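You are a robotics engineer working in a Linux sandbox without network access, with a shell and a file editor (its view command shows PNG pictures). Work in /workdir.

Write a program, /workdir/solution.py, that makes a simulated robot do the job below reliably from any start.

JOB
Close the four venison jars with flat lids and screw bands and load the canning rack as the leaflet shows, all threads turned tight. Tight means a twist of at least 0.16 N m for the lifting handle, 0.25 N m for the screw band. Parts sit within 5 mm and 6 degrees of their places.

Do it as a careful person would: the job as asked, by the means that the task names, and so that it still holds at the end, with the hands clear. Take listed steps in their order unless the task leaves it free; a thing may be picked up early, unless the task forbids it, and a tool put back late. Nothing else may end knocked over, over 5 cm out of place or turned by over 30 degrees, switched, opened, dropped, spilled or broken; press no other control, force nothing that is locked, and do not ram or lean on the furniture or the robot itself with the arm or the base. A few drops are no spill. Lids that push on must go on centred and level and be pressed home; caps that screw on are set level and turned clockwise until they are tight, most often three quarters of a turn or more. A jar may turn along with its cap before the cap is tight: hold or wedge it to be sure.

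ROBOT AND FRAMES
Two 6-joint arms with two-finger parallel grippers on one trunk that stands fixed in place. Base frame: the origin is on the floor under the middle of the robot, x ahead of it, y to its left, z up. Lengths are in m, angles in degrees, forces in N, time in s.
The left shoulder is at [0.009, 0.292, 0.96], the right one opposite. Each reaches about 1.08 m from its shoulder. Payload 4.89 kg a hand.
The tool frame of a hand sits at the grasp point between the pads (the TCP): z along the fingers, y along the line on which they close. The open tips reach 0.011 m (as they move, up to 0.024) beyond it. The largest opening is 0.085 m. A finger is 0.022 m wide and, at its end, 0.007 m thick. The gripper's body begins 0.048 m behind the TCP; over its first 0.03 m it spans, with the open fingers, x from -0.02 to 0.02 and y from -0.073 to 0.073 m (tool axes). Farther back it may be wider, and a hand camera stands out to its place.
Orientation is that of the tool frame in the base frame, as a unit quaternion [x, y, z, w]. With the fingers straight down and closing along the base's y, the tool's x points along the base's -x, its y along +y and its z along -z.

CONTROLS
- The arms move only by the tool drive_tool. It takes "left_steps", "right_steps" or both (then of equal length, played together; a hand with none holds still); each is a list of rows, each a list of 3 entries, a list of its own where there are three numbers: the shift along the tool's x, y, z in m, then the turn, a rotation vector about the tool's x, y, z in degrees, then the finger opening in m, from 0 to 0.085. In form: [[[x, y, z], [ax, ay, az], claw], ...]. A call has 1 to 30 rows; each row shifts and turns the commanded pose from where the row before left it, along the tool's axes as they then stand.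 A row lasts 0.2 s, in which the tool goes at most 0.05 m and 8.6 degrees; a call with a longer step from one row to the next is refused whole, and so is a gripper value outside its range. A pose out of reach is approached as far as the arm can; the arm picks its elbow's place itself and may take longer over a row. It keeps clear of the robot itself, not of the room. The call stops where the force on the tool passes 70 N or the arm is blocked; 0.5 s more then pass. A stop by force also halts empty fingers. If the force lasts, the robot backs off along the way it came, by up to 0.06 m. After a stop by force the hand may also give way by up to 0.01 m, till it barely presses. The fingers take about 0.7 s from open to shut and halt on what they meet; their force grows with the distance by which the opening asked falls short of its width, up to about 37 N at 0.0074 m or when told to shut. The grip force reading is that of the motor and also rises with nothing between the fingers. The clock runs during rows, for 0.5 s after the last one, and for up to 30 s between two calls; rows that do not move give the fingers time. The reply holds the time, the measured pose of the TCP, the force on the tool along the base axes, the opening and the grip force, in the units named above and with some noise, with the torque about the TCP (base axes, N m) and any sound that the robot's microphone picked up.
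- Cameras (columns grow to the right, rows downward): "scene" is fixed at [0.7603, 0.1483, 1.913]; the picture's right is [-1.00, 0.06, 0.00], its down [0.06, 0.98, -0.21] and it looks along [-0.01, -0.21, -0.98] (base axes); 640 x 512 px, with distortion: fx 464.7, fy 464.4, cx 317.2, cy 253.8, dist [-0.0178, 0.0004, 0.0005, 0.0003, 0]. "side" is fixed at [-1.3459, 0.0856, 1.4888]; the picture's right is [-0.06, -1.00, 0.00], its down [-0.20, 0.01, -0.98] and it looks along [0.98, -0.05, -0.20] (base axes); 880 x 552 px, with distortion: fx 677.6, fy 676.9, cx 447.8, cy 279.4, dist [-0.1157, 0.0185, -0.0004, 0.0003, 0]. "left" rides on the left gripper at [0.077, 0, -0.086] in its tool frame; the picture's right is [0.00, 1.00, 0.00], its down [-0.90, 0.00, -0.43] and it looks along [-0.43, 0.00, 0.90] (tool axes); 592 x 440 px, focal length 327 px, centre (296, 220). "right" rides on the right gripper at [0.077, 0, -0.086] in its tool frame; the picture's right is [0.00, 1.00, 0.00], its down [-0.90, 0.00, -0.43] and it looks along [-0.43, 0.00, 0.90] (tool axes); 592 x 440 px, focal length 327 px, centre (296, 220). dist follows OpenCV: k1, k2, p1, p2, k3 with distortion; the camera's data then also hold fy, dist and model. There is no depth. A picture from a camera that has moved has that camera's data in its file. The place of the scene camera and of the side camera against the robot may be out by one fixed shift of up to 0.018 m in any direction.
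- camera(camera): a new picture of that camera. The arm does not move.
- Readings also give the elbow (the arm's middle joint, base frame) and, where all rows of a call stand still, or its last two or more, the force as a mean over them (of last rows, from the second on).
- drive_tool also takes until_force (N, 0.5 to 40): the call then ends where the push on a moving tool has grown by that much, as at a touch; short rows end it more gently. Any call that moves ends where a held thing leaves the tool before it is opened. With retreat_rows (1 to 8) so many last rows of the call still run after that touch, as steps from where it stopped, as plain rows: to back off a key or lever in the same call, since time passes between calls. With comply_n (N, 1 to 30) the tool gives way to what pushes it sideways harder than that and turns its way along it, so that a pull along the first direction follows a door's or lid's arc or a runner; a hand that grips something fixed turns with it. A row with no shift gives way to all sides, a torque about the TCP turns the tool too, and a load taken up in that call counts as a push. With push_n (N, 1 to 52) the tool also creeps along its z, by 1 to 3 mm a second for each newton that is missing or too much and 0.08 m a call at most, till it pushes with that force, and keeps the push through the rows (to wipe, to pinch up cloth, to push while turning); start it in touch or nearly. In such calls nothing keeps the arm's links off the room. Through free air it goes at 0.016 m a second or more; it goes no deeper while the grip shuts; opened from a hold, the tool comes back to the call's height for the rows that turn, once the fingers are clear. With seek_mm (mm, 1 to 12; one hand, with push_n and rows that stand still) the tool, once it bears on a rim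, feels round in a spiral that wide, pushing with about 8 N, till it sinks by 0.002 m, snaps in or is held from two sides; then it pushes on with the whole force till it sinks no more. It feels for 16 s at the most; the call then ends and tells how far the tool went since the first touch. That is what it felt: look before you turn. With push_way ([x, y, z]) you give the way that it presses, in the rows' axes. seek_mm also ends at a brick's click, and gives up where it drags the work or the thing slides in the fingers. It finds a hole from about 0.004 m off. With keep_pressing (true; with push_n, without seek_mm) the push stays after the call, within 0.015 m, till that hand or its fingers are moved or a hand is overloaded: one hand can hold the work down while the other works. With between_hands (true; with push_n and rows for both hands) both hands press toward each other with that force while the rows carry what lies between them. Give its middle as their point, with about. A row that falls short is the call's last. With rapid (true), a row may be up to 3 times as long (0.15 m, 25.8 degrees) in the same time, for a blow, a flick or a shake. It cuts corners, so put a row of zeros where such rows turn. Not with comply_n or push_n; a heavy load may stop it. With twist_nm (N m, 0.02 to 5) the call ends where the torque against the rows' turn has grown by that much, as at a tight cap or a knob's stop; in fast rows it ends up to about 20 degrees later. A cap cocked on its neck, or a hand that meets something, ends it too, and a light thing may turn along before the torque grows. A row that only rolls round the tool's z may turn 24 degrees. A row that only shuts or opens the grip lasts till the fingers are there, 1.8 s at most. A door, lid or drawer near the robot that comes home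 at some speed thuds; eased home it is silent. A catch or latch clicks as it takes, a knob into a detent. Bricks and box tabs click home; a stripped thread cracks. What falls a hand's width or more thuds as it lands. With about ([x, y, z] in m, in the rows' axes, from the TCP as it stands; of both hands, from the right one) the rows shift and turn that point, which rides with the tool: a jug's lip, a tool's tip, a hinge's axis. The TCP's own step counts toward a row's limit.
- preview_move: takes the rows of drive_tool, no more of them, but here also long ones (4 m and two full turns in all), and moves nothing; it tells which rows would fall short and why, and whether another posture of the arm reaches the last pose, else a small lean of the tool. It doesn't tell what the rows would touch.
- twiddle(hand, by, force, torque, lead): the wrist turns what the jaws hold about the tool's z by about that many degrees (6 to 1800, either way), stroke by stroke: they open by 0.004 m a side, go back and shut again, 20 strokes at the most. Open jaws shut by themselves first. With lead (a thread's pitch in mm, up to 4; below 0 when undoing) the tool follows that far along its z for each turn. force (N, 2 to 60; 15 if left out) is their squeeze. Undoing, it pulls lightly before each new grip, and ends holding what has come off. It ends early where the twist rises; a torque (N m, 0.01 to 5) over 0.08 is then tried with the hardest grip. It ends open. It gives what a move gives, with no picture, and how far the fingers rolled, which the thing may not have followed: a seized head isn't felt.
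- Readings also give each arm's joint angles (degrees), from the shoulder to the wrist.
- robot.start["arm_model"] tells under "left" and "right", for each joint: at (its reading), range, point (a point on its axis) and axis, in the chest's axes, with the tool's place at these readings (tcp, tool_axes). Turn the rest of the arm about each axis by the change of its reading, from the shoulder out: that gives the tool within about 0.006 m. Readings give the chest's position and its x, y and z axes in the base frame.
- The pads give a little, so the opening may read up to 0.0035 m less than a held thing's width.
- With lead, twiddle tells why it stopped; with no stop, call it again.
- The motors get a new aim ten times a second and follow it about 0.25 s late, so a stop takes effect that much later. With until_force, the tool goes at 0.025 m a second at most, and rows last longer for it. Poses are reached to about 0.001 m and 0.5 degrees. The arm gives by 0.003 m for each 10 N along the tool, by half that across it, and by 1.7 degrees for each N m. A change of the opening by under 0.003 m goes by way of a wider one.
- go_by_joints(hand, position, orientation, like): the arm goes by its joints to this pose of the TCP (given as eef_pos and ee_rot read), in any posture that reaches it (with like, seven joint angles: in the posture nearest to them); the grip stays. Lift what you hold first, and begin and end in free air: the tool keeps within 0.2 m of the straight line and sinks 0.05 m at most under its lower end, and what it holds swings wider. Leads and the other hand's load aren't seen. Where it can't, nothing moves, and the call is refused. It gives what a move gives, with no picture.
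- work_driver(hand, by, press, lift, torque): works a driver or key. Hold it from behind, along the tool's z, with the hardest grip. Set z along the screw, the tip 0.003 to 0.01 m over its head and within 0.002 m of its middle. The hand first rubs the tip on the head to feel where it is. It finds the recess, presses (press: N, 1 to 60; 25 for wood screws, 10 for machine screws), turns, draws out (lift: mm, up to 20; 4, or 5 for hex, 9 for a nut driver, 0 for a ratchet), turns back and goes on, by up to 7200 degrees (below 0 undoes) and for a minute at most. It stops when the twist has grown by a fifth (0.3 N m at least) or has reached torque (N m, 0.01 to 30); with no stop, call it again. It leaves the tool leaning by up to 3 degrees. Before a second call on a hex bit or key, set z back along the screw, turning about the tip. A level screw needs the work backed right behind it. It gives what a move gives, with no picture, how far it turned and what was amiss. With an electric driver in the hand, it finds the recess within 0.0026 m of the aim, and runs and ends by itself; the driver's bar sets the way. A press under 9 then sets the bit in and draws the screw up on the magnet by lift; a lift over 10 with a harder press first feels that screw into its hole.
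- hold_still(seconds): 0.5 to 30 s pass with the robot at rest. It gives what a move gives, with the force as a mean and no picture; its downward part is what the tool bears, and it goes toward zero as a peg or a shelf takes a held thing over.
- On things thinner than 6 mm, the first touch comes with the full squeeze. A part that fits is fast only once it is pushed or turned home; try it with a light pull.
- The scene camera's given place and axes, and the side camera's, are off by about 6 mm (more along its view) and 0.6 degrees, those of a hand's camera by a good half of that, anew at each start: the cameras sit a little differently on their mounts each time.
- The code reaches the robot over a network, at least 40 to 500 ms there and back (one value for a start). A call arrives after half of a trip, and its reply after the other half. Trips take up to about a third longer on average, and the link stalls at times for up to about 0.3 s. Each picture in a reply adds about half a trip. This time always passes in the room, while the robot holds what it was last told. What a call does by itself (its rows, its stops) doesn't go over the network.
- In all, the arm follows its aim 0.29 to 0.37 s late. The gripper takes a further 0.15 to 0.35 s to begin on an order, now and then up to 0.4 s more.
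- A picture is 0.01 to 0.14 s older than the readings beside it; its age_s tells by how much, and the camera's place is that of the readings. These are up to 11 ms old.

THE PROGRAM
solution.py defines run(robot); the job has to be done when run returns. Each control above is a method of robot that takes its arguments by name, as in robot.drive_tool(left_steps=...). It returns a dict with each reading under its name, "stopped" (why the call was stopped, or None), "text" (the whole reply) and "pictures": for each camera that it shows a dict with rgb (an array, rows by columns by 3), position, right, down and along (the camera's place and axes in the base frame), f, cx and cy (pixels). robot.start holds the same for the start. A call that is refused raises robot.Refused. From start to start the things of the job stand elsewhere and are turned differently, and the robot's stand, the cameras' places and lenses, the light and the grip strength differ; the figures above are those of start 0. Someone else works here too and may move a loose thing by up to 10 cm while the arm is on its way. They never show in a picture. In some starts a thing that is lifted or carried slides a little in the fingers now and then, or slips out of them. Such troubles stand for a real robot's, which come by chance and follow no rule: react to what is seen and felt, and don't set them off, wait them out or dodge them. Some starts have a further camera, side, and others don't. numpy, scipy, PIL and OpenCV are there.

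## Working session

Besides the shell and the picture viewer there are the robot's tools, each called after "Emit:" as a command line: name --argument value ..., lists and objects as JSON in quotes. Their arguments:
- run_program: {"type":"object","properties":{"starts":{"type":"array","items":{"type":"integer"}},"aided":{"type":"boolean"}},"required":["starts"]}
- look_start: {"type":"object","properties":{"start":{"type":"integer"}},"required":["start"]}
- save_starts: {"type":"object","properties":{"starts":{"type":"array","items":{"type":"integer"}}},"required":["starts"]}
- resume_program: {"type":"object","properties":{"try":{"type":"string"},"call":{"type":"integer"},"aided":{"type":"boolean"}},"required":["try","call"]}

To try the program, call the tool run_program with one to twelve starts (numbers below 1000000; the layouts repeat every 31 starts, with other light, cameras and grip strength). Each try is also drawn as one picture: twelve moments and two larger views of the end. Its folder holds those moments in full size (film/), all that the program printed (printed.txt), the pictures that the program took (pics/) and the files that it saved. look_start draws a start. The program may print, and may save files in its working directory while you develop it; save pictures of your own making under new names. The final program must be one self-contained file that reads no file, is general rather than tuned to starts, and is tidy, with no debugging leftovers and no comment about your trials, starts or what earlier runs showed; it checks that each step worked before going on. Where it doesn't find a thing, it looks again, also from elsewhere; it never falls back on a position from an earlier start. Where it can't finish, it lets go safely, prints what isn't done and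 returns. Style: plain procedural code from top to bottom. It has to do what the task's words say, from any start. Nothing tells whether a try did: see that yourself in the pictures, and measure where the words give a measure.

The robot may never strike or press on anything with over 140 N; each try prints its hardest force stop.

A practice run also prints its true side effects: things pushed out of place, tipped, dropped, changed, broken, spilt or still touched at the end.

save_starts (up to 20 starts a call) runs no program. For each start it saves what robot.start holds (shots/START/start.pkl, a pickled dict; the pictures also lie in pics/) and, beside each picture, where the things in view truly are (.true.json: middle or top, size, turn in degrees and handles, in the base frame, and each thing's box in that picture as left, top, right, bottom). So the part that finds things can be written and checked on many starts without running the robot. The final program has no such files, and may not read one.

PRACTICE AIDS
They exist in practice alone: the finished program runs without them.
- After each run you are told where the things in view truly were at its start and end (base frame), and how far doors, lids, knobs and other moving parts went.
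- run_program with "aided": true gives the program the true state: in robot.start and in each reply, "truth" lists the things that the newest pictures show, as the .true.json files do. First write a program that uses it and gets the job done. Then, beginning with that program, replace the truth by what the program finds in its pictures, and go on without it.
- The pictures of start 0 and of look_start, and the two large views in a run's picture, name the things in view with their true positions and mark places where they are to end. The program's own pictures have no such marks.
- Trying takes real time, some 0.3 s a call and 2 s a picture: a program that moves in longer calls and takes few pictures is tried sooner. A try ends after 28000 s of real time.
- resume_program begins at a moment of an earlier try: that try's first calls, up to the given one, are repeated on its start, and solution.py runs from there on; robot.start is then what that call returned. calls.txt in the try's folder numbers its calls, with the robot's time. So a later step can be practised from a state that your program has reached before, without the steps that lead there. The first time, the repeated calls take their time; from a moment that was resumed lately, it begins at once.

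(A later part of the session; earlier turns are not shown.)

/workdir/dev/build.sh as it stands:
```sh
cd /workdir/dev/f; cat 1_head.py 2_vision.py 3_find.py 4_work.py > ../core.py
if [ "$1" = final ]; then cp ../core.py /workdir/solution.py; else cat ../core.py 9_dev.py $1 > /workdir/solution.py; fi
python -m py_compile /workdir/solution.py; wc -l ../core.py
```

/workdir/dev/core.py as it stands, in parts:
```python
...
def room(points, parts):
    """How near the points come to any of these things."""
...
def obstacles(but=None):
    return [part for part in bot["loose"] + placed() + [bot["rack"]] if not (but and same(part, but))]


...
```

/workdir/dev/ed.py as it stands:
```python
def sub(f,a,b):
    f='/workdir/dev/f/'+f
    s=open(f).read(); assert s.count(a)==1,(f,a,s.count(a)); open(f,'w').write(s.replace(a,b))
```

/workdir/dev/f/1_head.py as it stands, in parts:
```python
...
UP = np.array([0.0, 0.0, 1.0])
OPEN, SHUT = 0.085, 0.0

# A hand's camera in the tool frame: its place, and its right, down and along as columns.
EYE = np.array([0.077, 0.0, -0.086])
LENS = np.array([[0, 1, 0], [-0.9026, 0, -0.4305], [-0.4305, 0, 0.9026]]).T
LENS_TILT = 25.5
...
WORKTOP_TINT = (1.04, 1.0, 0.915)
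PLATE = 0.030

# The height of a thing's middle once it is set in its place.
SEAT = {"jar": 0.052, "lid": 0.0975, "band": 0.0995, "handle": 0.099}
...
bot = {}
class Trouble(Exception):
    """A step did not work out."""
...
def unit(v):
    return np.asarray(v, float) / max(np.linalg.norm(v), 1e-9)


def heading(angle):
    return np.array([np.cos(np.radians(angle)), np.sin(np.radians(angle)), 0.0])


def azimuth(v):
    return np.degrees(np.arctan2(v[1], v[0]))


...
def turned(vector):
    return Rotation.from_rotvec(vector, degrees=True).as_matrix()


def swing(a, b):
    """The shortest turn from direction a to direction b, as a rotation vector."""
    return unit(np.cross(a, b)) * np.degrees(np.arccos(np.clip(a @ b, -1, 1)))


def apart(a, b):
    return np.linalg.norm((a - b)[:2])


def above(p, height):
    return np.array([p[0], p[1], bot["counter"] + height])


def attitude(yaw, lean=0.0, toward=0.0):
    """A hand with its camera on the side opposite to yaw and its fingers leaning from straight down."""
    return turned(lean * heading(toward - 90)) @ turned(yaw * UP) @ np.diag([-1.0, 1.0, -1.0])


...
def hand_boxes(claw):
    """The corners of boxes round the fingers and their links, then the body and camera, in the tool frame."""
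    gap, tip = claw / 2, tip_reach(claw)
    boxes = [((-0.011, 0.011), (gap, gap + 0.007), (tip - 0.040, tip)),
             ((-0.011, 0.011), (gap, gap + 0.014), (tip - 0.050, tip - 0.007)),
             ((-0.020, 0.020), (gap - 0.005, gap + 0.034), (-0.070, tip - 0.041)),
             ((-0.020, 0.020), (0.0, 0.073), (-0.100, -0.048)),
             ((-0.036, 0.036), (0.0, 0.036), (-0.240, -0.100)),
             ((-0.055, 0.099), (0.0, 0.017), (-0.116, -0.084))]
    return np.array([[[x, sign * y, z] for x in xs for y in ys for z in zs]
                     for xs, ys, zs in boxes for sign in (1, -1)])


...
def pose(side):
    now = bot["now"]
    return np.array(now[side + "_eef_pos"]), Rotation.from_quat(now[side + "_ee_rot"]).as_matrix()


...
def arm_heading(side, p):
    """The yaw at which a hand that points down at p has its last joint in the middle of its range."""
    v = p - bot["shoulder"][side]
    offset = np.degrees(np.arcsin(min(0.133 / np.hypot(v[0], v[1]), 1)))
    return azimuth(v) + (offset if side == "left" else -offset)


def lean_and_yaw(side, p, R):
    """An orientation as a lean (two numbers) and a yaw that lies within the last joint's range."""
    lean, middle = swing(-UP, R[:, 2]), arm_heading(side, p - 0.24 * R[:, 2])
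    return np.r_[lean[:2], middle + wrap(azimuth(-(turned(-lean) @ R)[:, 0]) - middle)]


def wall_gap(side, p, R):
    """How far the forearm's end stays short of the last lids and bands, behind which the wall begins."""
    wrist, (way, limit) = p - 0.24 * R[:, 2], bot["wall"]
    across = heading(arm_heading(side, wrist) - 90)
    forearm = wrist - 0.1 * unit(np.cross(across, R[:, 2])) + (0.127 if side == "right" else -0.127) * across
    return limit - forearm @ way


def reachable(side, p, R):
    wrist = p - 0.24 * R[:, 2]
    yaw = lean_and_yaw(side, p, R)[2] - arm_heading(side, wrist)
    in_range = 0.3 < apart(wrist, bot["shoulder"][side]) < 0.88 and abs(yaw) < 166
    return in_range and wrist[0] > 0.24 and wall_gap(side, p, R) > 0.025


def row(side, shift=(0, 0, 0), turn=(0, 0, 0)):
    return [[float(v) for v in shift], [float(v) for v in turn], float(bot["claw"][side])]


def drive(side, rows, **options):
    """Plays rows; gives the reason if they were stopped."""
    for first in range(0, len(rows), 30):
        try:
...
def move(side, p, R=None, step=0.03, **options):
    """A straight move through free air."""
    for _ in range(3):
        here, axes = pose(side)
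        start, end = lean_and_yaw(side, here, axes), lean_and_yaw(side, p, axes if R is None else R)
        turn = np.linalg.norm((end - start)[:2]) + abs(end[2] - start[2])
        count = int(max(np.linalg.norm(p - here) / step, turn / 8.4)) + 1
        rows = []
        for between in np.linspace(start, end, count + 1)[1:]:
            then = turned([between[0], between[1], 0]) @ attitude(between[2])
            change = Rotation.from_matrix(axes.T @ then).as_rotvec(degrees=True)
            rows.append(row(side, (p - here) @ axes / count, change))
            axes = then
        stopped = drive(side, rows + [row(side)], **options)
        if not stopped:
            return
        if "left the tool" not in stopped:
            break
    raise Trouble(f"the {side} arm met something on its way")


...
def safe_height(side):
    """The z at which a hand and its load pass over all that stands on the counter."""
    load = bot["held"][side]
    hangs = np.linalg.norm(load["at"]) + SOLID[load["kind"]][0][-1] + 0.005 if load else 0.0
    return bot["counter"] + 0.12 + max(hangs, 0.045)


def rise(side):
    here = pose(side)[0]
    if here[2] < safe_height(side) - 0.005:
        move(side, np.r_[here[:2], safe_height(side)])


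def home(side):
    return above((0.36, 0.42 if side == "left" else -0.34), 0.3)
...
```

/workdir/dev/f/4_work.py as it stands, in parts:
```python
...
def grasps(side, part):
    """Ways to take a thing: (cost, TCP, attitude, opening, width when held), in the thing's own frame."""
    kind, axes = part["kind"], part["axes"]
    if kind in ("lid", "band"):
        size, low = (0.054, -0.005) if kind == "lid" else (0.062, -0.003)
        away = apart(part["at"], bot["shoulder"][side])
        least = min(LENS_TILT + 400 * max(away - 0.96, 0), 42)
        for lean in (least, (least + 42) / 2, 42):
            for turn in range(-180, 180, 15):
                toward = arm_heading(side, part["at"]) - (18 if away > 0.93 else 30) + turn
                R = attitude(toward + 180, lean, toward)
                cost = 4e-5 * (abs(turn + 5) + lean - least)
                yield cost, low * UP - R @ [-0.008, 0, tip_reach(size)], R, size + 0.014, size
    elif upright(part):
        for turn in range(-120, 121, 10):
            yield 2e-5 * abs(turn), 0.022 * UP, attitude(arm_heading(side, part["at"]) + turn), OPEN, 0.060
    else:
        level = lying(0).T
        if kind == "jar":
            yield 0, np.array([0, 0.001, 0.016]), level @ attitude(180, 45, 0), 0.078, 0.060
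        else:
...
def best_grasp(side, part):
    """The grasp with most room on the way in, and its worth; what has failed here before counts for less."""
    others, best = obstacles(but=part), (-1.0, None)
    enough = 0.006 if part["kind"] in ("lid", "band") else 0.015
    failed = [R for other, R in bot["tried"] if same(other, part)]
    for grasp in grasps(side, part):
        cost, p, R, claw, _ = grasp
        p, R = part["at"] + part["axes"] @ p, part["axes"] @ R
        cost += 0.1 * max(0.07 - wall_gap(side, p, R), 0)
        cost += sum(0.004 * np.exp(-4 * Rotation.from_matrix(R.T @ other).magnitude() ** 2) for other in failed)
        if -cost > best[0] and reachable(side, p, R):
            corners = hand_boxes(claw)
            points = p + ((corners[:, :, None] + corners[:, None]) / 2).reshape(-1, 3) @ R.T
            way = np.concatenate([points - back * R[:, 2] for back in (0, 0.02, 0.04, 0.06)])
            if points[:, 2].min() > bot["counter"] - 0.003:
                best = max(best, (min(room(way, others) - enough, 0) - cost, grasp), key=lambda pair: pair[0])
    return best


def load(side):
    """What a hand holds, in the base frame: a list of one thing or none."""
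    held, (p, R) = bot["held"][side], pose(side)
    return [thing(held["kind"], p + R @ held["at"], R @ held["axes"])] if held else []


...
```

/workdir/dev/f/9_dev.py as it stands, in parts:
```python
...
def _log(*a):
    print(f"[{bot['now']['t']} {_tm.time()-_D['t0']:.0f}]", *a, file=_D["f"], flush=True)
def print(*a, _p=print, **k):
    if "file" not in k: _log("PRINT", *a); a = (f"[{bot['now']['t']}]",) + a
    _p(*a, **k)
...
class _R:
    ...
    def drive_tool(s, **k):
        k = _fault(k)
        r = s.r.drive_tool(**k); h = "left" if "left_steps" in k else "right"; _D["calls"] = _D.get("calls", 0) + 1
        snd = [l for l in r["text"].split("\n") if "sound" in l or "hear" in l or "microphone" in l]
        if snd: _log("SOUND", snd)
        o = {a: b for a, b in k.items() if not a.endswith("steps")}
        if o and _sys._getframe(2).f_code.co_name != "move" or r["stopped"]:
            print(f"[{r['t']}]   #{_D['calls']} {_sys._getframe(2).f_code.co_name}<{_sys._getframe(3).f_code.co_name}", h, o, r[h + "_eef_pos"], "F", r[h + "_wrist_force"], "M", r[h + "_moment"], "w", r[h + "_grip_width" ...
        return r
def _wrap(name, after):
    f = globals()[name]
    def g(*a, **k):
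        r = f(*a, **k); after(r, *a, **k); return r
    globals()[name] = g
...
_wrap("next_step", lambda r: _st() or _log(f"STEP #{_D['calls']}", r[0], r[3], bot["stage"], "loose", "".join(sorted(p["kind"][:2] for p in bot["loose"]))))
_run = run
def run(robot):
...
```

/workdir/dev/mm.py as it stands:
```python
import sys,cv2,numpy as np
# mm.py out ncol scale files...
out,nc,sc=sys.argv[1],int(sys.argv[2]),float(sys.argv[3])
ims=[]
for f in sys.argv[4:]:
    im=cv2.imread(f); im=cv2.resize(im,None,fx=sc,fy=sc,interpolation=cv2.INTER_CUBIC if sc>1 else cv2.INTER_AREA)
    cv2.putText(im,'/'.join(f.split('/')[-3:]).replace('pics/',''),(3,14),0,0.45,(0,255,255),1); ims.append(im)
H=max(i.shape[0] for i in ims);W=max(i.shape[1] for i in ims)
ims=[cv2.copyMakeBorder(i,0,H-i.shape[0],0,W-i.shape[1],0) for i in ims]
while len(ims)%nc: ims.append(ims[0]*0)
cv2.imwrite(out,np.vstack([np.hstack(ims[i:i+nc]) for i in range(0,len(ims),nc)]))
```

Emit:
resume_program --try "029_start37" --call 309 --aided true

```text
start 37: the program ran to its end; ended at 724 s after 24 calls; force stops 0; side effects: jar band is still touched; picture: runs/030_start37/film.png
truly, at the start (base frame, m): canning rack middle [0.679, 0.023, 0.938], turned -43.0 degrees; venison jar middle [0.49, 0.129, 0.96], turned -70.0 degrees; flat lid middle [0.964, -0.092, 0.932], turned -57.0 degrees; venison jar middle [0.581, 0.2, 0.96], turned 37.0 degrees; flat lid middle [1.012, -0.164, 0.932], turned -57.0 degrees; venison jar middle [0.464, 0.326, 0.96], turned 93.0 degrees; flat lid middle [0.891, -0.14, 0.932], turned -57.0 degrees; venison jar middle [0.646, 0.347, 0.96], turned -179.0 degrees; flat lid middle [0.938, -0.212, 0.932], turned -57.0 degrees; lifting handle middle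 [0.751, 0.171, 0.923], turned 43.0 degrees; screw band middle [0.738, -0.158, 0.922], turned -64.0 degrees; screw band middle [0.807, -0.242, 0.922], turned -32.0 degrees; screw band middle [0.884, -0.313, 0.922], turned -26.0 degrees; screw band middle [0.81, -0.069, 0.922], turned -37.0 degrees
truly, at the end (base frame, m): canning rack middle [0.679, 0.023, 0.938], turned -43.0 degrees; venison jar middle [0.681, -0.042, 0.966], turned -59.0 degrees; flat lid middle [0.68, -0.042, 1.011], turned -56.0 degrees; venison jar middle [0.743, 0.024, 0.966], turned 47.0 degrees; flat lid middle [0.613, 0.02, 1.011], turned -50.0 degrees; venison jar middle [0.614, 0.02, 0.966], turned 89.0 degrees; flat lid middle [0.743, 0.024, 1.011], turned -49.0 degrees; venison jar middle [0.677, 0.086, 0.966], turned 177.0 degrees; flat lid middle [0.676, 0.086, 1.011], turned -35.0 degrees; lifting handle middle [0.751, 0.171, 0.923], turned 43.0 degrees; screw band middle [0.738, -0.158, 0.922], turned -64.0 degrees; screw band middle [0.807, -0.242, 0.922], turned -32.0 degrees; screw band middle [0.884, -0.313, 0.922], turned -26.0 degrees; screw band middle [0.802, -0.057, 1.007], turned -36.0 degrees; ribbed draining board middle [0.951, -0.153, 0.922], turned -57.0 degrees; leaflet middle [1.107, 0.063, 1.09], turned -45.0 degrees
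start [('jar', [0.743, 0.024, 0.966], 0), ('lid', [0.743, 0.024, 1.011], 0)]
shut [('jar', [0.743, 0.024, 0.966], 0), ('lid', [0.743, 0.024, 1.011], 0)]
   [0.8103, -0.0678, 0.949] [-0.3, 0.4, -0.1] 0.0614
up [('jar', [0.743, 0.024, 0.966], 0), ('lid', [0.743, 0.024, 1.011], 0)]
   [0.8111, -0.0629, 0.9589] [0.2, -0.8, -0.1] 0.0614
back1 [('jar', [0.743, 0.024, 0.966], 0), ('lid', [0.743, 0.024, 1.011], 0)]
   [0.8109, -0.0593, 0.9672] [0.2, 0.9, -1.1] 0.0614
back2 [('jar', [0.743, 0.024, 0.966], 0), ('lid', [0.743, 0.024, 1.011], 0)]
   [0.8104, -0.0547, 0.9764] [-0.2, 0.4, 0.0] 0.0614
back3 [('jar', [0.743, 0.024, 0.966], 0), ('lid', [0.743, 0.024, 1.011], 0)]
   [0.8089, -0.0531, 0.9805] [-0.1, -0.4, 0.2] 0.0614
back4 [('jar', [0.743, 0.024, 0.966], 0), ('lid', [0.743, 0.024, 1.011], 0)]
   [0.8078, -0.0517, 0.9852] [0.6, -0.3, 0.4] 0.0614
back5 [('jar', [0.743, 0.024, 0.966], 0), ('lid', [0.743, 0.024, 1.011], 0)]
   [0.8063, -0.0532, 0.9947] [-0.1, -0.4, 0.4] 0.0614
rise1 [('jar', [0.743, 0.024, 0.966], 0), ('lid', [0.743, 0.024, 1.011], 0)]
   [0.8054, -0.0539, 1.0036] [-0.5, 0.0, -0.2] 0.0614
rise2 [('jar', [0.743, 0.024, 0.966], 0), ('lid', [0.743, 0.024, 1.011], 0)]
   [0.8037, -0.0549, 1.0123] [-0.4, 0.3, -0.6] 0.0614
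rise3 [('jar', [0.743, 0.024, 0.966], 0), ('lid', [0.743, 0.024, 1.011], 0)]
   [0.8016, -0.0562, 1.0225] [0.4, 0.3, 0.2] 0.0614
rise4 [('jar', [0.743, 0.024, 0.966], 0), ('lid', [0.743, 0.024, 1.011], 0)]
```

```bash
cd /workdir; cat > solution.py <<'E'
import numpy as np
from scipy.spatial.transform import Rotation
def run(robot):
    def go(v, n, tag):
        R = Rotation.from_quat(st["right_ee_rot"]).as_matrix()
        rows=[[list(map(float, np.array(v) @ R / n)), [0,0,0], 0.0]]*n + [[[0,0,0],[0,0,0],0.0]]
        print(tag, "PREVIEW", robot.preview_move(right_steps=rows)["text"][:400])
        r = robot.drive_tool(right_steps=rows)
        print("  ", r["right_eef_pos"], (Rotation.from_quat(r["right_ee_rot"])*Rotation.from_quat(st["right_ee_rot"]).inv()).as_rotvec(degrees=True).round(1), r["right_joint angles"], r["right_elbow"], r["stopped"], r["text"][:200].replace("\n","|"))
    st = robot.hold_still(seconds=0.5)
    print(st["right_joint angles"], st["left_joint angles"], st["left_elbow"], st["left_eef_pos"])
    R = Rotation.from_quat(st["right_ee_rot"]).as_matrix()
    robot.drive_tool(right_steps=[[[0,0,0],[0,0,0],0.0]])
    go([0,0,0.012],1,"up")
    go(-0.05*R[:,2],2,"back")
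    go([0,0,0.085],3,"rise")
E
python - <<'E'
import pickle,glob
d=pickle.load(open('/workdir/shots/0/start.pkl','rb'))
m=d['arm_model']['right']
for k in m: print(k,m[k])
E
```

```text
at [9.8, 0.52, 0.0, 81.51, 82.03, 90.0, 9.8]
range [[-170.0, 170.0], [-95.0, 112.0], [0.0, 0.0], [2.0, 164.0], [-66.0, 273.0], [-170.0, 170.0], [-175.0, 175.0]]
point [[0.06, -0.42, 0.0], [0.0365, -0.284, 0.0], [0.0365, -0.284, 0.0], [0.0626, -0.4125, 0.425], [0.4451, -0.3464, 0.4794], [0.4235, -0.2212, 0.4794], [0.5221, -0.2042, 0.3794]]
axis [[0.0, 0.0, 1.0], [-0.1703, 0.9854, 0.0], [0.0, 0.0, 0.0], [-0.1703, 0.9854, 0.0], [0.1703, -0.9854, 0.0], [-0.9854, -0.1703, -0.0001], [0.0001, 0.0001, -1.0]]
slides [False, False, False, False, False, False, False]
tcp [0.5221, -0.2042, 0.2373]
tool_axes [[-1.0, 0.0, -0.0001], [0.0, 1.0, 0.0001], [0.0001, 0.0001, -1.0]]
```

Emit:
resume_program --try "029_start37" --call 309 --aided true

```text
start 37: the program ran to its end; ended at 716 s after 8 calls; force stops 0; side effects: jar band is still touched; picture: runs/031_start37/film.png
truly, at the start (base frame, m): canning rack middle [0.679, 0.023, 0.938], turned -43.0 degrees; venison jar middle [0.49, 0.129, 0.96], turned -70.0 degrees; flat lid middle [0.964, -0.092, 0.932], turned -57.0 degrees; venison jar middle [0.581, 0.2, 0.96], turned 37.0 degrees; flat lid middle [1.012, -0.164, 0.932], turned -57.0 degrees; venison jar middle [0.464, 0.326, 0.96], turned 93.0 degrees; flat lid middle [0.891, -0.14, 0.932], turned -57.0 degrees; venison jar middle [0.646, 0.347, 0.96], turned -179.0 degrees; flat lid middle [0.938, -0.212, 0.932], turned -57.0 degrees; lifting handle middle [0.751, 0.171, 0.923], turned 43.0 degrees; screw band middle [0.738, -0.158, 0.922], turned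 -64.0 degrees; screw band middle [0.807, -0.242, 0.922], turned -32.0 degrees; screw band middle [0.884, -0.313, 0.922], turned -26.0 degrees; screw band middle [0.81, -0.069, 0.922], turned -37.0 degrees
truly, at the end (base frame, m): canning rack middle [0.679, 0.023, 0.938], turned -43.0 degrees; venison jar middle [0.681, -0.042, 0.966], turned -59.0 degrees; flat lid middle [0.68, -0.042, 1.011], turned -56.0 degrees; venison jar middle [0.743, 0.024, 0.966], turned 47.0 degrees; flat lid middle [0.613, 0.02, 1.011], turned -50.0 degrees; venison jar middle [0.614, 0.02, 0.966], turned 89.0 degrees; flat lid middle [0.743, 0.024, 1.011], turned -49.0 degrees; venison jar middle [0.677, 0.086, 0.966], turned 177.0 degrees; flat lid middle [0.676, 0.086, 1.011], turned -35.0 degrees; lifting handle middle [0.751, 0.171, 0.923], turned 43.0 degrees; screw band middle [0.738, -0.158, 0.922], turned -64.0 degrees; screw band middle [0.807, -0.242, 0.922], turned -32.0 degrees; screw band middle [0.884, -0.313, 0.922], turned -26.0 degrees; screw band middle [0.808, -0.055, 0.973], turned -37.0 degrees; ribbed draining board middle [0.951, -0.153, 0.922], turned -57.0 degrees; leaflet middle [1.107, 0.063, 1.09], turned -45.0 degrees
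[22.5, 62.4, 0.0, 25.1, 77.4, 113.3, -66.1] [-26.3, -28.8, 0.0, 100.5, 72.0, 90.1, -0.3] [-0.1203, 0.3238, 1.3342] [0.3603, 0.4197, 1.2141]
up PREVIEW every row is in reach
   [0.8106, -0.0677, 0.9497] [-0.2 -0.  -0.1] [22.6, 62.7, 0.0, 22.7, 75.4, 113.5, -66.0] [0.4072, -0.2687, 1.1557] None t: 713.0|left_eef_pos: [0.3603, 0.4197, 1.2141]|left_ee_rot: [-0.225, 0.974, 0.002, 0.003]|left_wrist_force: [0.3, -0.3, 0.7]|left_moment: [-0.01, 0.03, -0.01]|left_grip_width: 0.0854|left_gripper_for
back PREVIEW right hand would fall short: row 2 (row 2: joint 3 at its end (1 is at the shoulder); short by 0.015 m and 0.0 degrees; no clear posture reaches the last pose from here; it does with the tool turned by [0.0, -27.0, 13.0] degrees about the base axes)
   [0.8095, -0.0532, 0.9812] [-0.2 -0.2  0. ] [23.4, 70.4, 0.0, 2.5, 62.6, 113.3, -65.1] [0.4226, -0.2539, 1.1017] None t: 714.4|left_eef_pos: [0.3603, 0.4198, 1.2141]|left_ee_rot: [-0.225, 0.974, 0.002, 0.003]|left_wrist_force: [-0.9, 0.3, -0.1]|left_moment: [-0.01, 0.0, 0.0]|left_grip_width: 0.0854|left_gripper_force
rise PREVIEW right hand would fall short: row 1, 2, 3 (row 1: joint 3 at its end (1 is at the shoulder); short by 0.02 m and 0.0 degrees; no clear posture reaches the last pose from here; it does with the tool turned by [0.0, -27.0, 13.0] degrees about the base axes)
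   [0.8084, -0.054, 0.9888] [-0.1 -0.4  0.1] [23.4, 70.5, 0.0, 1.1, 61.5, 113.3, -65.2] [0.4226, -0.2539, 1.1017] None t: 715.5|left_eef_pos: [0.3604, 0.4197, 1.2141]|left_ee_rot: [-0.225, 0.974, 0.002, 0.003]|left_wrist_force: [-0.4, 0.2, 0.4]|left_moment: [0.01, -0.02, -0.02]|left_grip_width: 0.0854|left_gripper_for
```

```bash
cd /workdir; export PYTHONPATH=$PYTHONPATH:/workdir/dev; cat > /tmp/e4.py <<'E'
from ed import sub
sub('1_head.py','''def wall_gap(side, p, R):
    """How far the forearm's end stays short of the last lids and bands, behind which the wall begins."""
    wrist, (way, limit) = p - 0.24 * R[:, 2], bot["wall"]
    across = heading(arm_heading(side, wrist) - 90)
    forearm = wrist - 0.1 * unit(np.cross(across, R[:, 2])) + (0.127 if side == "right" else -0.127) * across
    return limit - forearm @ way
''','''def forearm_end(side, p, R):
    wrist = p - WRIST * R[:, 2]
    across = heading(arm_heading(side, wrist) - 90)
    return wrist - 0.1 * unit(np.cross(across, R[:, 2])) + (0.127 if side == "right" else -0.127) * across


def slack(side, p, R):
    """By how much the arm is short of being straight."""
    return ARM - np.linalg.norm(forearm_end(side, p, R) - bot["shoulder"][side])


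def wall_gap(side, p, R):
    """How far the forearm's end stays short of the last lids and bands, behind which the wall begins."""
    way, limit = bot["wall"]
    return limit - forearm_end(side, p, R) @ way
''')
sub('1_head.py','''OPEN, SHUT = 0.085, 0.0
''','''OPEN, SHUT = 0.085, 0.0
ARM = 0.817  # upper arm and forearm together
WRIST = 0.242  # from the TCP back to where the last two joints' axes meet
''')
sub('1_head.py','arm_heading(side, p - 0.24 * R[:, 2])','arm_heading(side, p - WRIST * R[:, 2])')
sub('1_head.py','    wrist = p - 0.24 * R[:, 2]\n','    wrist = p - WRIST * R[:, 2]\n')
E
python /tmp/e4.py; bash dev/build.sh; cat > dev/g/reach.py <<'E'
from off import *
import collections
D=collections.defaultdict(list); E=[]; J=collections.defaultdict(list)
for f in sorted(glob.glob('/workdir/runs/02[689]*/v*_*.pkl')):
    cam,tag=f[:-4].split('/')[-1].split('_')[1:]
    if cam=='scene': continue
    d=pickle.load(open(f,'rb')); C.bot.clear(); C.bot.update(d['bot']); C.bot['now']=d['r']
    p,R=C.pose(cam); q=d['r'][cam+'_joint angles']; J[cam].append(q)
    true=0.817-np.sqrt(.425**2+.392**2+2*.425*.392*np.cos(np.radians(q[3])))
    s=C.slack(cam,p,R); E.append(s-true)
    up=C.slack(cam,np.r_[p[:2],max(p[2],0.914+0.165)],R)
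    D[cam,tag].append((round(up*1000),round(s*1000),f[14:30]))
print('model err',np.percentile(E,[0,1,50,99,100]))
for k,x in sorted(D.items()): print(k,len(x),sorted(x)[:6])
for k in J: print(k,np.min(J[k],0),np.max(J[k],0))
E
python dev/g/reach.py
```

```text
1197 ../core.py
model err [-0.0011 -0.0009 -0.0002  0.0004  0.0008]
('left', 'calibrate') 216 [(23, 23, '029_start34/v011'), (26, 26, '029_start35/v011'), (29, 29, '026_start12/v011'), (29, 29, '029_start37/v011'), (30, 30, '028_start29/v011'), (32, 32, '026_start0/v011_')]
('left', 'checkrack') 203 [(21, 21, '029_start34/v044'), (24, 24, '029_start34/v092'), (25, 25, '029_start34/v039'), (26, 26, '029_start34/v029'), (26, 26, '029_start34/v034'), (27, 27, '029_start35/v044')]
('left', 'insert') 221 [(41, 62, '029_start34/v030'), (48, 68, '029_start35/v030'), (51, 70, '028_start29/v030'), (52, 72, '026_start12/v030'), (52, 73, '029_start37/v030'), (53, 73, '026_start0/v033_')]
('left', 'loadjar') 140 [(41, 41, '029_start34/v031'), (49, 49, '029_start35/v031'), (51, 51, '029_start37/v031'), (52, 52, '026_start12/v031'), (52, 52, '028_start29/v031'), (55, 56, '026_start0/v034_')]
('left', 'pick') 369 [(-16, 10, '029_start35/v097'), (-14, 36, '029_start35/v098'), (188, 239, '029_start35/v043'), (189, 205, '029_start35/v042'), (194, 210, '026_start12/v042'), (195, 247, '026_start12/v043')]
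('left', 'screwhandle') 35 [(69, 69, '029_start34/v098'), (72, 72, '029_start35/v106'), (74, 74, '026_start0/v103_'), (74, 74, '026_start12/v097'), (74, 74, '029_start37/v155'), (77, 77, '028_start29/v099')]
('left', 'sethandle') 70 [(299, 299, '029_start34/v095'), (302, 302, '029_start37/v151'), (305, 305, '029_start37/v154'), (314, 314, '029_start34/v097'), (319, 319, '026_start0/v100_'), (319, 319, '026_start12/v094')]
('left', 'survey') 302 [(-1, -1, '026_start11/v094'), (0, 0, '026_start1/v098_'), (0, 0, '026_start11/v095'), (0, 0, '026_start7/v097_'), (0, 0, '026_start7/v102_'), (0, 0, '026_start7/v108_')]
('right', 'calibrate') 216 [(0, 0, '026_start10/v005'), (0, 0, '026_start14/v005'), (1, 1, '028_start24/v005'), (1, 1, '029_start34/v005'), (1, 1, '029_start40/v005'), (2, 2, '028_start30/v005')]
('right', 'cover') 569 [(66, 66, '029_start37/v114'), (96, 98, '026_start14/v081'), (97, 99, '026_start14/v061'), (103, 105, '026_start14/v051'), (107, 109, '026_start14/v071'), (113, 114, '026_start10/v084')]
('right', 'findrack') 36 [(0, 0, '026_start5/v002_'), (128, 128, '026_start14/v002'), (137, 137, '029_start34/v002'), (142, 142, '028_start30/v002'), (145, 145, '026_start10/v002'), (145, 145, '029_start27/v002')]
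('right', 'insert') 351 [(73, 88, '029_start37/v113'), (79, 94, '029_start37/v112'), (81, 89, '026_start14/v080'), (82, 92, '026_start14/v060'), (83, 98, '029_start37/v108'), (84, 99, '029_start37/v109')]
('right', 'lookfor') 92 [(143, 143, '029_start34/v088'), (146, 146, '028_start24/v090'), (146, 146, '028_start30/v088'), (146, 146, '029_start37/v144'), (148, 148, '028_start25/v087'), (149, 149, '028_start26/v093')]
('right', 'pick') 583 [(-30, 19, '029_start37/v071'), (-25, 26, '029_start37/v095'), (-17, 0, '029_start37/v094'), (-11, 1, '029_start37/v070'), (-5, 33, '026_start10/v053'), (-4, 34, '026_start0/v066_')]
('right', 'survey') 260 [(0, 0, '026_start10/v017'), (0, 0, '026_start10/v018'), (0, 0, '026_start13/v017'), (0, 0, '026_start13/v018'), (0, 0, '026_start14/v017'), (0, 0, '026_start14/v018')]
('right', 'tightenband') 48 [(27, 27, '026_start1/v092_'), (36, 36, '026_start1/v094_'), (49, 49, '026_start5/v088_'), (57, 57, '026_start5/v090_'), (128, 128, '026_start14/v089'), (132, 132, '026_start14/v087')]
right [  -1.9  -16.9    0.     1.1   32.4   64.3 -164.9] [ 56.4  65.7   0.  113.2 160.1 120.6 164.8]
left [ -42.   -28.1    0.     1.1   32.1   43.1 -146.3] [ 50.6  59.7   0.  142.7 186.4 124.4 151.1]
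```

```bash
cd /workdir; export PYTHONPATH=$PYTHONPATH:/workdir/dev; cat > /tmp/e5.py <<'E'
from ed import sub
sub('1_head.py','''def reachable(side, p, R):
    wrist = p - WRIST * R[:, 2]
    yaw = lean_and_yaw(side, p, R)[2] - arm_heading(side, wrist)
    in_range = 0.3 < apart(wrist, bot["shoulder"][side]) < 0.88 and abs(yaw) < 166
    return in_range and wrist[0] > 0.24 and wall_gap(side, p, R) > 0.025
''','''def reachable(side, p, R):
    """Whether a hand can take this pose, and come up from it."""
    wrist = p - WRIST * R[:, 2]
    yaw = lean_and_yaw(side, p, R)[2] - arm_heading(side, wrist)
    in_range = slack(side, above(p - 0.05 * R[:, 2], PASSING), R) > 0.003 and abs(yaw) < 166
    return in_range and apart(wrist, bot["shoulder"][side]) > 0.3 and wrist[0] > 0.24 and wall_gap(side, p, R) > 0.025


def within_reach(side, p, R):
    """The point p, drawn toward the shoulder as far as the arm needs to get there."""
    while slack(side, p, R) < 0.003:
        p = p - 0.002 * heading(arm_heading(side, p - WRIST * R[:, 2]))
    return p
''')
sub('1_head.py','''        for between in np.linspace(start, end, count + 1)[1:]:
            then = turned([between[0], between[1], 0]) @ attitude(between[2])
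            change = Rotation.from_matrix(axes.T @ then).as_rotvec(degrees=True)
            rows.append(row(side, (p - here) @ axes / count, change))
            axes = then
        stopped = drive(side, rows + [row(side)], **options)
''','''        for between in [*np.linspace(np.r_[here, start], np.r_[p, end], count + 1)[1:], np.r_[p, end]]:
            then = turned([between[3], between[4], 0]) @ attitude(between[5])
            shift = within_reach(side, between[:3], then) - here
            shift = unit(shift) * min(np.linalg.norm(shift), 0.049)
            rows.append(row(side, shift @ axes, Rotation.from_matrix(axes.T @ then).as_rotvec(degrees=True)))
            here, axes = here + shift, then
        stopped = drive(side, rows, **options)
''')
sub('1_head.py','''    return bot["counter"] + 0.12 + max(hangs, 0.045)
''','''    return bot["counter"] + max(0.12 + hangs, PASSING)
''')
sub('1_head.py','''PLATE = 0.030
''','''PLATE = 0.030
PASSING = 0.165
''')
sub('1_head.py','''        move(side, np.r_[here[:2], safe_height(side)])
''','''        move(side, np.r_[here[:2], safe_height(side)])
    if pose(side)[0][2] < safe_height(side) - 0.015:
        raise Trouble(f"the {side} hand does not come up")
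''')
sub('1_head.py','''def row(side, shift=(0, 0, 0), turn=(0, 0, 0)):
    return [[float(v) for v in shift], [float(v) for v in turn], float(bot["claw"][side])]
''','''def row(side, shift=(0, 0, 0), turn=(0, 0, 0)):
    return [np.round(shift, 7).tolist(), np.round(turn, 5).tolist(), float(bot["claw"][side])]
''')
sub('1_head.py','((-0.036, 0.036), (0.0, 0.036), (-0.240, -0.100)),','((-0.036, 0.036), (0.0, 0.036), (-0.240, -0.090)),')
sub('4_work.py','''        away = apart(part["at"], bot["shoulder"][side])
        least = min(LENS_TILT + 400 * max(away - 0.96, 0), 42)
        for lean in (least, (least + 42) / 2, 42):
            for turn in range(-180, 180, 15):
                toward = arm_heading(side, part["at"]) - (18 if away > 0.93 else 30) + turn
                R = attitude(toward + 180, lean, toward)
                cost = 4e-5 * (abs(turn + 5) + lean - least)
''','''        for lean in LENS_TILT + np.array([-14, -7, 0, 8, 16.5]):
            for turn in range(-180, 180, 12):
                toward = arm_heading(side, part["at"]) - 24 + turn
                R = attitude(toward + 180, lean, toward)
                cost = 4e-5 * (abs(turn + 3) + max(lean - LENS_TILT, 3 * (LENS_TILT - lean)))
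''')
sub('4_work.py','''    others, best = obstacles(but=part), (-1.0, None)
    enough = 0.006 if part["kind"] in ("lid", "band") else 0.015
''','''    others, best = obstacles(but=part), (-1.0, None)
    margins = [0.006 if other["kind"] in ("lid", "band", "rack") else 0.015 for other in others]
''')
sub('4_work.py','''        cost += 0.1 * max(0.07 - wall_gap(side, p, R), 0)
''','''        cost += 0.1 * max(0.07 - wall_gap(side, p, R), 0) + 0.1 * max(0.04 - slack(side, p, R), 0)
''')
sub('4_work.py','''            way = np.concatenate([points - back * R[:, 2] for back in (0, 0.02, 0.04, 0.06)])
            if points[:, 2].min() > bot["counter"] - 0.003:
                best = max(best, (min(room(way, others) - enough, 0) - cost, grasp), key=lambda pair: pair[0])
''','''            way = np.concatenate([points - back * R[:, 2] + lift * UP for back, lift in
                                  ((0, 0), (0.02, 0), (0.04, 0), (0.06, 0), (0.06, 0.025), (0.06, 0.05))])
            space = min([room(way, [other]) - margin for other, margin in zip(others, margins)] + [0])
            if points[:, 2].min() > bot["counter"] - 0.003:
                best = max(best, (space - cost, grasp), key=lambda pair: pair[0])
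''')
sub('9_dev.py','''_run = run''','''def _short(r, s, p, *a, **k):
    e = np.linalg.norm(pose(s)[0] - p)
    if e > 0.004: _log("  SHORT", s, _sys._getframe(2).f_code.co_name, _sys._getframe(3).f_code.co_name, ((pose(s)[0] - p) * 1000).round(), "slack", round(slack(s, *pose(s)), 3))
_wrap("move", _short)
_run = run''')
sub('9_dev.py','''_sys._getframe(2).f_code.co_name != "move" or''','''_sys._getframe(2).f_code.co_name != "move" or''')
E
python /tmp/e5.py; bash dev/build.sh; cat > dev/g/gr.py <<'E'
from off import *
import time
for d in sorted(sum([glob.glob(f'/workdir/runs/{r}*') for r in sys.argv[1:]],[])):
    out=[]; seen=set()
    for f in sorted(glob.glob(d+'/s0*.pkl')+glob.glob(d+'/s1*.pkl')):
        C.bot.clear(); C.bot.update(pickle.load(open(f,'rb'))['bot']); st=min(C.bot['stage'])
        if st in seen or st==3 or 'wall' not in C.bot: continue
        seen.add(st); kind=('jar','lid','band',0,'handle')[st]; side='right' if st in(1,2) else 'left'
        for part in [p for p in C.bot['loose'] if p['kind']==kind]:
            t=time.time(); w,g=C.best_grasp(side,part)
            if not g: out.append(kind+' NONE'); continue
            p,R=part['at']+part['axes']@g[1],part['axes']@g[2]
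            if w<-0.0015 or kind=='handle': out.append(f"{kind[0]} w{w*1000:.1f} c{g[0]*1000:.1f} l{np.linalg.norm(C.swing(-C.UP,R[:,2])):.0f} t{C.azimuth(R[:,2]):.0f} s{C.slack(side,p,R)*1000:.0f} g{C.wall_gap(side,p,R)*1000:.0f}")
    print(d[-11:],' | '.join(out),flush=True)
E
time python dev/g/gr.py 028 029
```

```text
1209 ../core.py
028_start22 b w-1.6 c1.6 l26 t34 s322 g240 | h w0.0 c0.0 l45 t-46 s494 g810
028_start23 
028_start24 b w-2.0 c2.0 l12 t-20 s201 g183 | b w-2.0 c2.0 l11 t-17 s106 g169 | h w0.0 c0.0 l45 t-47 s408 g806
028_start25 h w0.0 c0.0 l45 t-47 s446 g813
028_start26 b w-1.7 c1.7 l18 t-31 s137 g194
028_start27 b w-1.6 c1.6 l26 t30 s295 g182 | b w-2.0 c2.0 l11 t-13 s112 g176 | h w0.0 c0.0 l45 t-47 s447 g803
028_start28 j w-1.6 c1.6 l0 t0 s413 g700 | h w0.0 c0.0 l45 t-47 s482 g803
028_start29 b w-1.8 c1.8 l11 t-9 s111 g181 | h w0.0 c0.0 l45 t-47 s393 g782
028_start30 h w0.0 c0.0 l45 t-44 s417 g812
028_start47 b w-1.6 c1.6 l25 t26 s299 g197 | b w-1.8 c1.8 l12 t-5 s108 g173 | h w0.0 c0.0 l45 t-47 s407 g794
028_start50 b w-1.7 c1.0 l18 t-10 s233 g230 | h w0.0 c0.0 l45 t-47 s395 g756
028_start51 b w-1.6 c1.6 l26 t33 s330 g206 | h w0.0 c0.0 l45 t-44 s476 g774
029_start23 b w-1.8 c1.8 l12 t-5 s226 g184 | h w0.0 c0.0 l45 t-36 s528 g792
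029_start27 b w-1.6 c1.6 l26 t30 s296 g178 | b w-2.0 c2.0 l11 t-13 s112 g176 | h w0.0 c0.0 l45 t-47 s446 g806
029_start32 b w-1.6 c1.6 l25 t21 s376 g191 | h w0.0 c0.0 l45 t-47 s463 g813
029_start33 h w0.0 c0.0 l45 t-47 s462 g811
029_start34 h w0.0 c0.0 l45 t-47 s366 g817
029_start35 h w-27.9 c13.0 l25 t-24 s166 g529
029_start36 h w0.0 c0.0 l45 t-48 s448 g775
029_start37 h w0.0 c0.0 l45 t-45 s369 g811
029_start38 h w0.0 c0.0 l45 t-47 s407 g808
029_start39 h w0.0 c0.0 l45 t-47 s478 g815
029_start40 h w0.0 c0.0 l45 t-47 s445 g822
029_start51 b w-1.6 c1.6 l26 t33 s331 g197 | h w0.0 c0.0 l50 t-46 s488 g791
real	0m11.208s
user	0m11.220s
sys	0m0.088s
```

```bash
cd /workdir; export PYTHONPATH=$PYTHONPATH:/workdir/dev; python - <<'E'
import glob,json,numpy as np
for n in range(0,62):
    fs=glob.glob(f'/workdir/shots/{n}/pics/*.true.json')
    if not fs: continue
    T={}
    for f in fs:
        d=json.load(open(f)); d=d if isinstance(d,list) else d.get('things',d)
        for t in d: T[t['name']]=t
    r=T['canning rack']; h=T.get('lifting handle'); b=T.get('steel mixing bowl')
    key='centre' if 'centre' in r else 'middle'
    v=np.array(h[key])-r[key]
    print(n,f"d {np.hypot(*v[:2]):.3f} az {np.degrees(np.arctan2(v[1],v[0])):.0f} turn {h.get('turn',h.get('yaw'))}",end=' ; ')
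print(h)
E
grep -A30 "STEP.*fitting the handle" runs/029_start35/log.txt | cut -c1-170 | head -40; python dev/mm.py dev/a.png 2 1.0 runs/029_start35/v09[6-9]*.png
```

```text
0 d 0.156 az 68 turn 43.0 ; 1 d 0.156 az 68 turn 43.0 ; 2 d 0.163 az 68 turn 43.0 ; 3 d 0.162 az 66 turn 43.0 ; 4 d 0.174 az 25 turn 31.0 ; 5 d 0.157 az 56 turn 42.0 ; 6 d 0.165 az 64 turn 43.0 ; 7 d 0.175 az 65 turn 43.0 ; 8 d 0.166 az 66 turn 43.0 ; 9 d 0.156 az 68 turn 43.0 ; 10 d 0.165 az 60 turn 44.0 ; 11 d 0.170 az 65 turn 43.0 ; 12 d 0.156 az 68 turn 43.0 ; 13 d 0.162 az 64 turn 43.0 ; 14 d 0.172 az 65 turn 43.0 ; 15 d 0.169 az 66 turn 43.0 ; 16 d 0.168 az 63 turn 43.0 ; 17 d 0.161 az 66 turn 43.0 ; 18 d 0.156 az 68 turn 43.0 ; 19 d 0.159 az 58 turn 43.0 ; 20 d 0.168 az 57 turn 46.0 ; 21 d 0.156 az 68 turn 43.0 ; 22 d 0.165 az 66 turn 44.0 ; 23 d 0.176 az 64 turn 54.0 ; 24 d 0.159 az 67 turn 43.0 ; 25 d 0.156 az 68 turn 43.0 ; 26 d 0.168 az 69 turn 43.0 ; 27 d 0.155 az 68 turn 43.0 ; 28 d 0.164 az 64 turn 43.0 ; 29 d 0.156 az 68 turn 43.0 ; 30 d 0.158 az 69 turn 46.0 ; 31 d 0.156 az 68 turn 43.0 ; 32 d 0.156 az 68 turn 43.0 ; 33 d 0.163 az 68 turn 43.0 ; 34 d 0.162 az 66 turn 43.0 ; 35 d 0.174 az 25 turn 31.0 ; 36 d 0.157 az 56 turn 42.0 ; 37 d 0.165 az 64 turn 43.0 ; 38 d 0.175 az 65 turn 43.0 ; 39 d 0.166 az 66 turn 43.0 ; {'name': 'lifting handle', 'centre': [0.645, 0.206, 0.923], 'size': [0.056, 0.018, 0.12], 'yaw': 43.0, 'tilt': 90, 'foot_top_z': [0.914, 0.932], 'box': [255, 244, 325, 304]}
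[1301.1 2185] STEP #657 fitting the handle None [4, 4, 4, 4] loose boha
[1309.8 2189] look v096_left_checkrack
[1309.8 2191]   again rack -> rack [ 0.6697 -0.0001  0.9431] az -180 tilt 0.0 e 0.55 c 1.00 err [ 2.7 -0.1  5.1] ttilt 0 moved [ 2.5  0.4 -0.8]
[1309.8 2191]   grasp handle -0.0159 gap 0.41 lean 0 to 0
[1318.2 2195] look v097_left_pick
[1318.2 2197]   again handle -> handle [0.8246 0.0738 0.9228] az -59 tilt 90.0 e 0.75 c 1.00 err [ 0.6 -0.2 -0.2] ttilt 90 moved [-0.5  0.3 -1. ]
[1328.6]   #669 touch<pick left {'until_force': 6} [0.8369, 0.0524, 0.9436] F [1.2, 1.0, -0.1] M [0.03, 0.02, 0.05] w 0.0259 
[1333.0 2206] look v098_left_pick
[1333.0 2207]   again handle -> handle [0.8244 0.0733 0.9229] az -59 tilt 90.0 e 0.71 c 1.00 err [ 0.4 -0.7 -0.1] ttilt 90 moved [-0.2 -0.5  0.1]
[1335.1 2209]   grip 0.0 0.012 43.6
[1351.9]   #681 touch<put_down left {'until_force': 4} [0.6142, 0.2953, 1.0105] F [0.0, 0.0, -0.6] M [0.06, -0.05, 0.0] w 0.012 
[1356.4]   #682 touch<put_down left {'until_force': 4} [0.6135, 0.2952, 0.9425] F [-0.2, -0.1, 0.1] M [-0.03, 0.02, 0.0] w 0.012 row 19 (left hand): the force on the tool
[1365.0 2231] look v099_left_survey
[1366.7 2233] look v100_left_survey
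[1366.7 2250]   scan handle [0.5911 0.2819 0.9231] az 30 tilt 90.3 e 0.57 c 1.00 err [ 0.1 -0.1  0.1] ttilt 90
[1366.7 2251]   grasp handle 0.0 gap 0.813 lean 45 to 30
[1395.7 2262] look v101_left_pick
[1395.7 2263]   again handle -> handle [0.5904 0.2822 0.9229] az 30 tilt 90.0 e 0.72 c 1.00 err [-0.6  0.2 -0.1] ttilt 90 moved [-0.7  0.4 -0.2]
[1405.8]   #699 touch<pick left {'until_force': 6} [0.5411, 0.2546, 0.9379] F [0.5, 0.0, -0.3] M [0.03, 0.0, 0.01] w 0.0685 
[1410.3 2271] look v102_left_pick
[1410.3 2271]   again handle -> handle [0.5902 0.2822 0.9227] az 30 tilt 90.0 e 0.72 c 1.00 err [-0.8  0.2 -0.3] ttilt 90 moved [-0.2 -0.  -0.2]
[1413.4 2273]   grip 0.0 0.0559 43.5
[1422.8 2281] look v103_left_sethandle
[1422.8 2283]   load handle [0.5216 0.224  1.1014] az -170 tilt 0.3 e 0.00 c 0.00 err [ 0.6 -1.   0.4] ttilt 0 tool [30.  -0.3 51.7]
[1430.9 2288] look v104_left_insert
[1430.9 2290]   load handle [0.6655 0.0007 1.0444] az -109 tilt 0.3 e 0.00 c 0.00 err [ 0.5 -1.3  0.4] ttilt 1 tool [29.9 -0.4 51.8]
[1439.5]   #718 touch<insert left {'until_force': 3} [0.6563, 0.0101, 1.0707] F [1.9, -3.3, -1.1] M [0.1, 0.0, -0.01] w 0.0559 row 10 (left hand): the force on the tool c
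[1442.1 2298] look v105_left_sethandle
[1442.1 2298]   again handle -> handle [ 0.6671 -0.0007  1.013 ] az -148 tilt 0.2 e 0.72 c 1.00 err [ 0.1 -0.7 -0. ] ttilt 0 moved [-0.5  0.4 -0.1]
[1442.1 2298] STEP #721 fitting the handle None [4, 4, 4, 4] loose bo
[1448.1 2301] look v106_left_screwhandle
[1459.2 2308]   grip 0.0 0.018 43.6
[1464.7]   #732 roll<screw_handle left {'push_n': 8, 'twist_nm': 0.13} [0.6662, -0.0007, 1.0768] F [-7.1, -1.2, 9.6] M [0.08, 0.1, 0.06] w 0.018 
[1476.8 2320]   grip 0.0 0.0182 43.6
[1482.3]   #741 roll<screw_handle left {'push_n': 8, 'twist_nm': 0.13} [0.6669, 0.0, 1.0773] F [1.7, 2.4, 7.2] M [0.1, 0.16, 0.02] w 0.0182 
[1494.2 2333]   grip 0.0 0.0179 43.8
[1499.7]   #750 roll<screw_handle left {'push_n': 8, 'twist_nm': 0.13} [0.6666, -0.0002, 1.0763] F [-1.4, -2.4, 7.9] M [0.07, 0.07, 0.06] w 0.0179 
[1512.0 2349]   grip 0.0 0.0181 43.8
[1517.5]   #759 roll<screw_handle left {'push_n': 8, 'twist_nm': 0.13} [0.667, 0.0001, 1.0752] F [0.4, 0.1, 8.8] M [0.06, 0.12, 0.0] w 0.0181 
[1529.4 2366]   grip 0.0 0.0178 43.8
```

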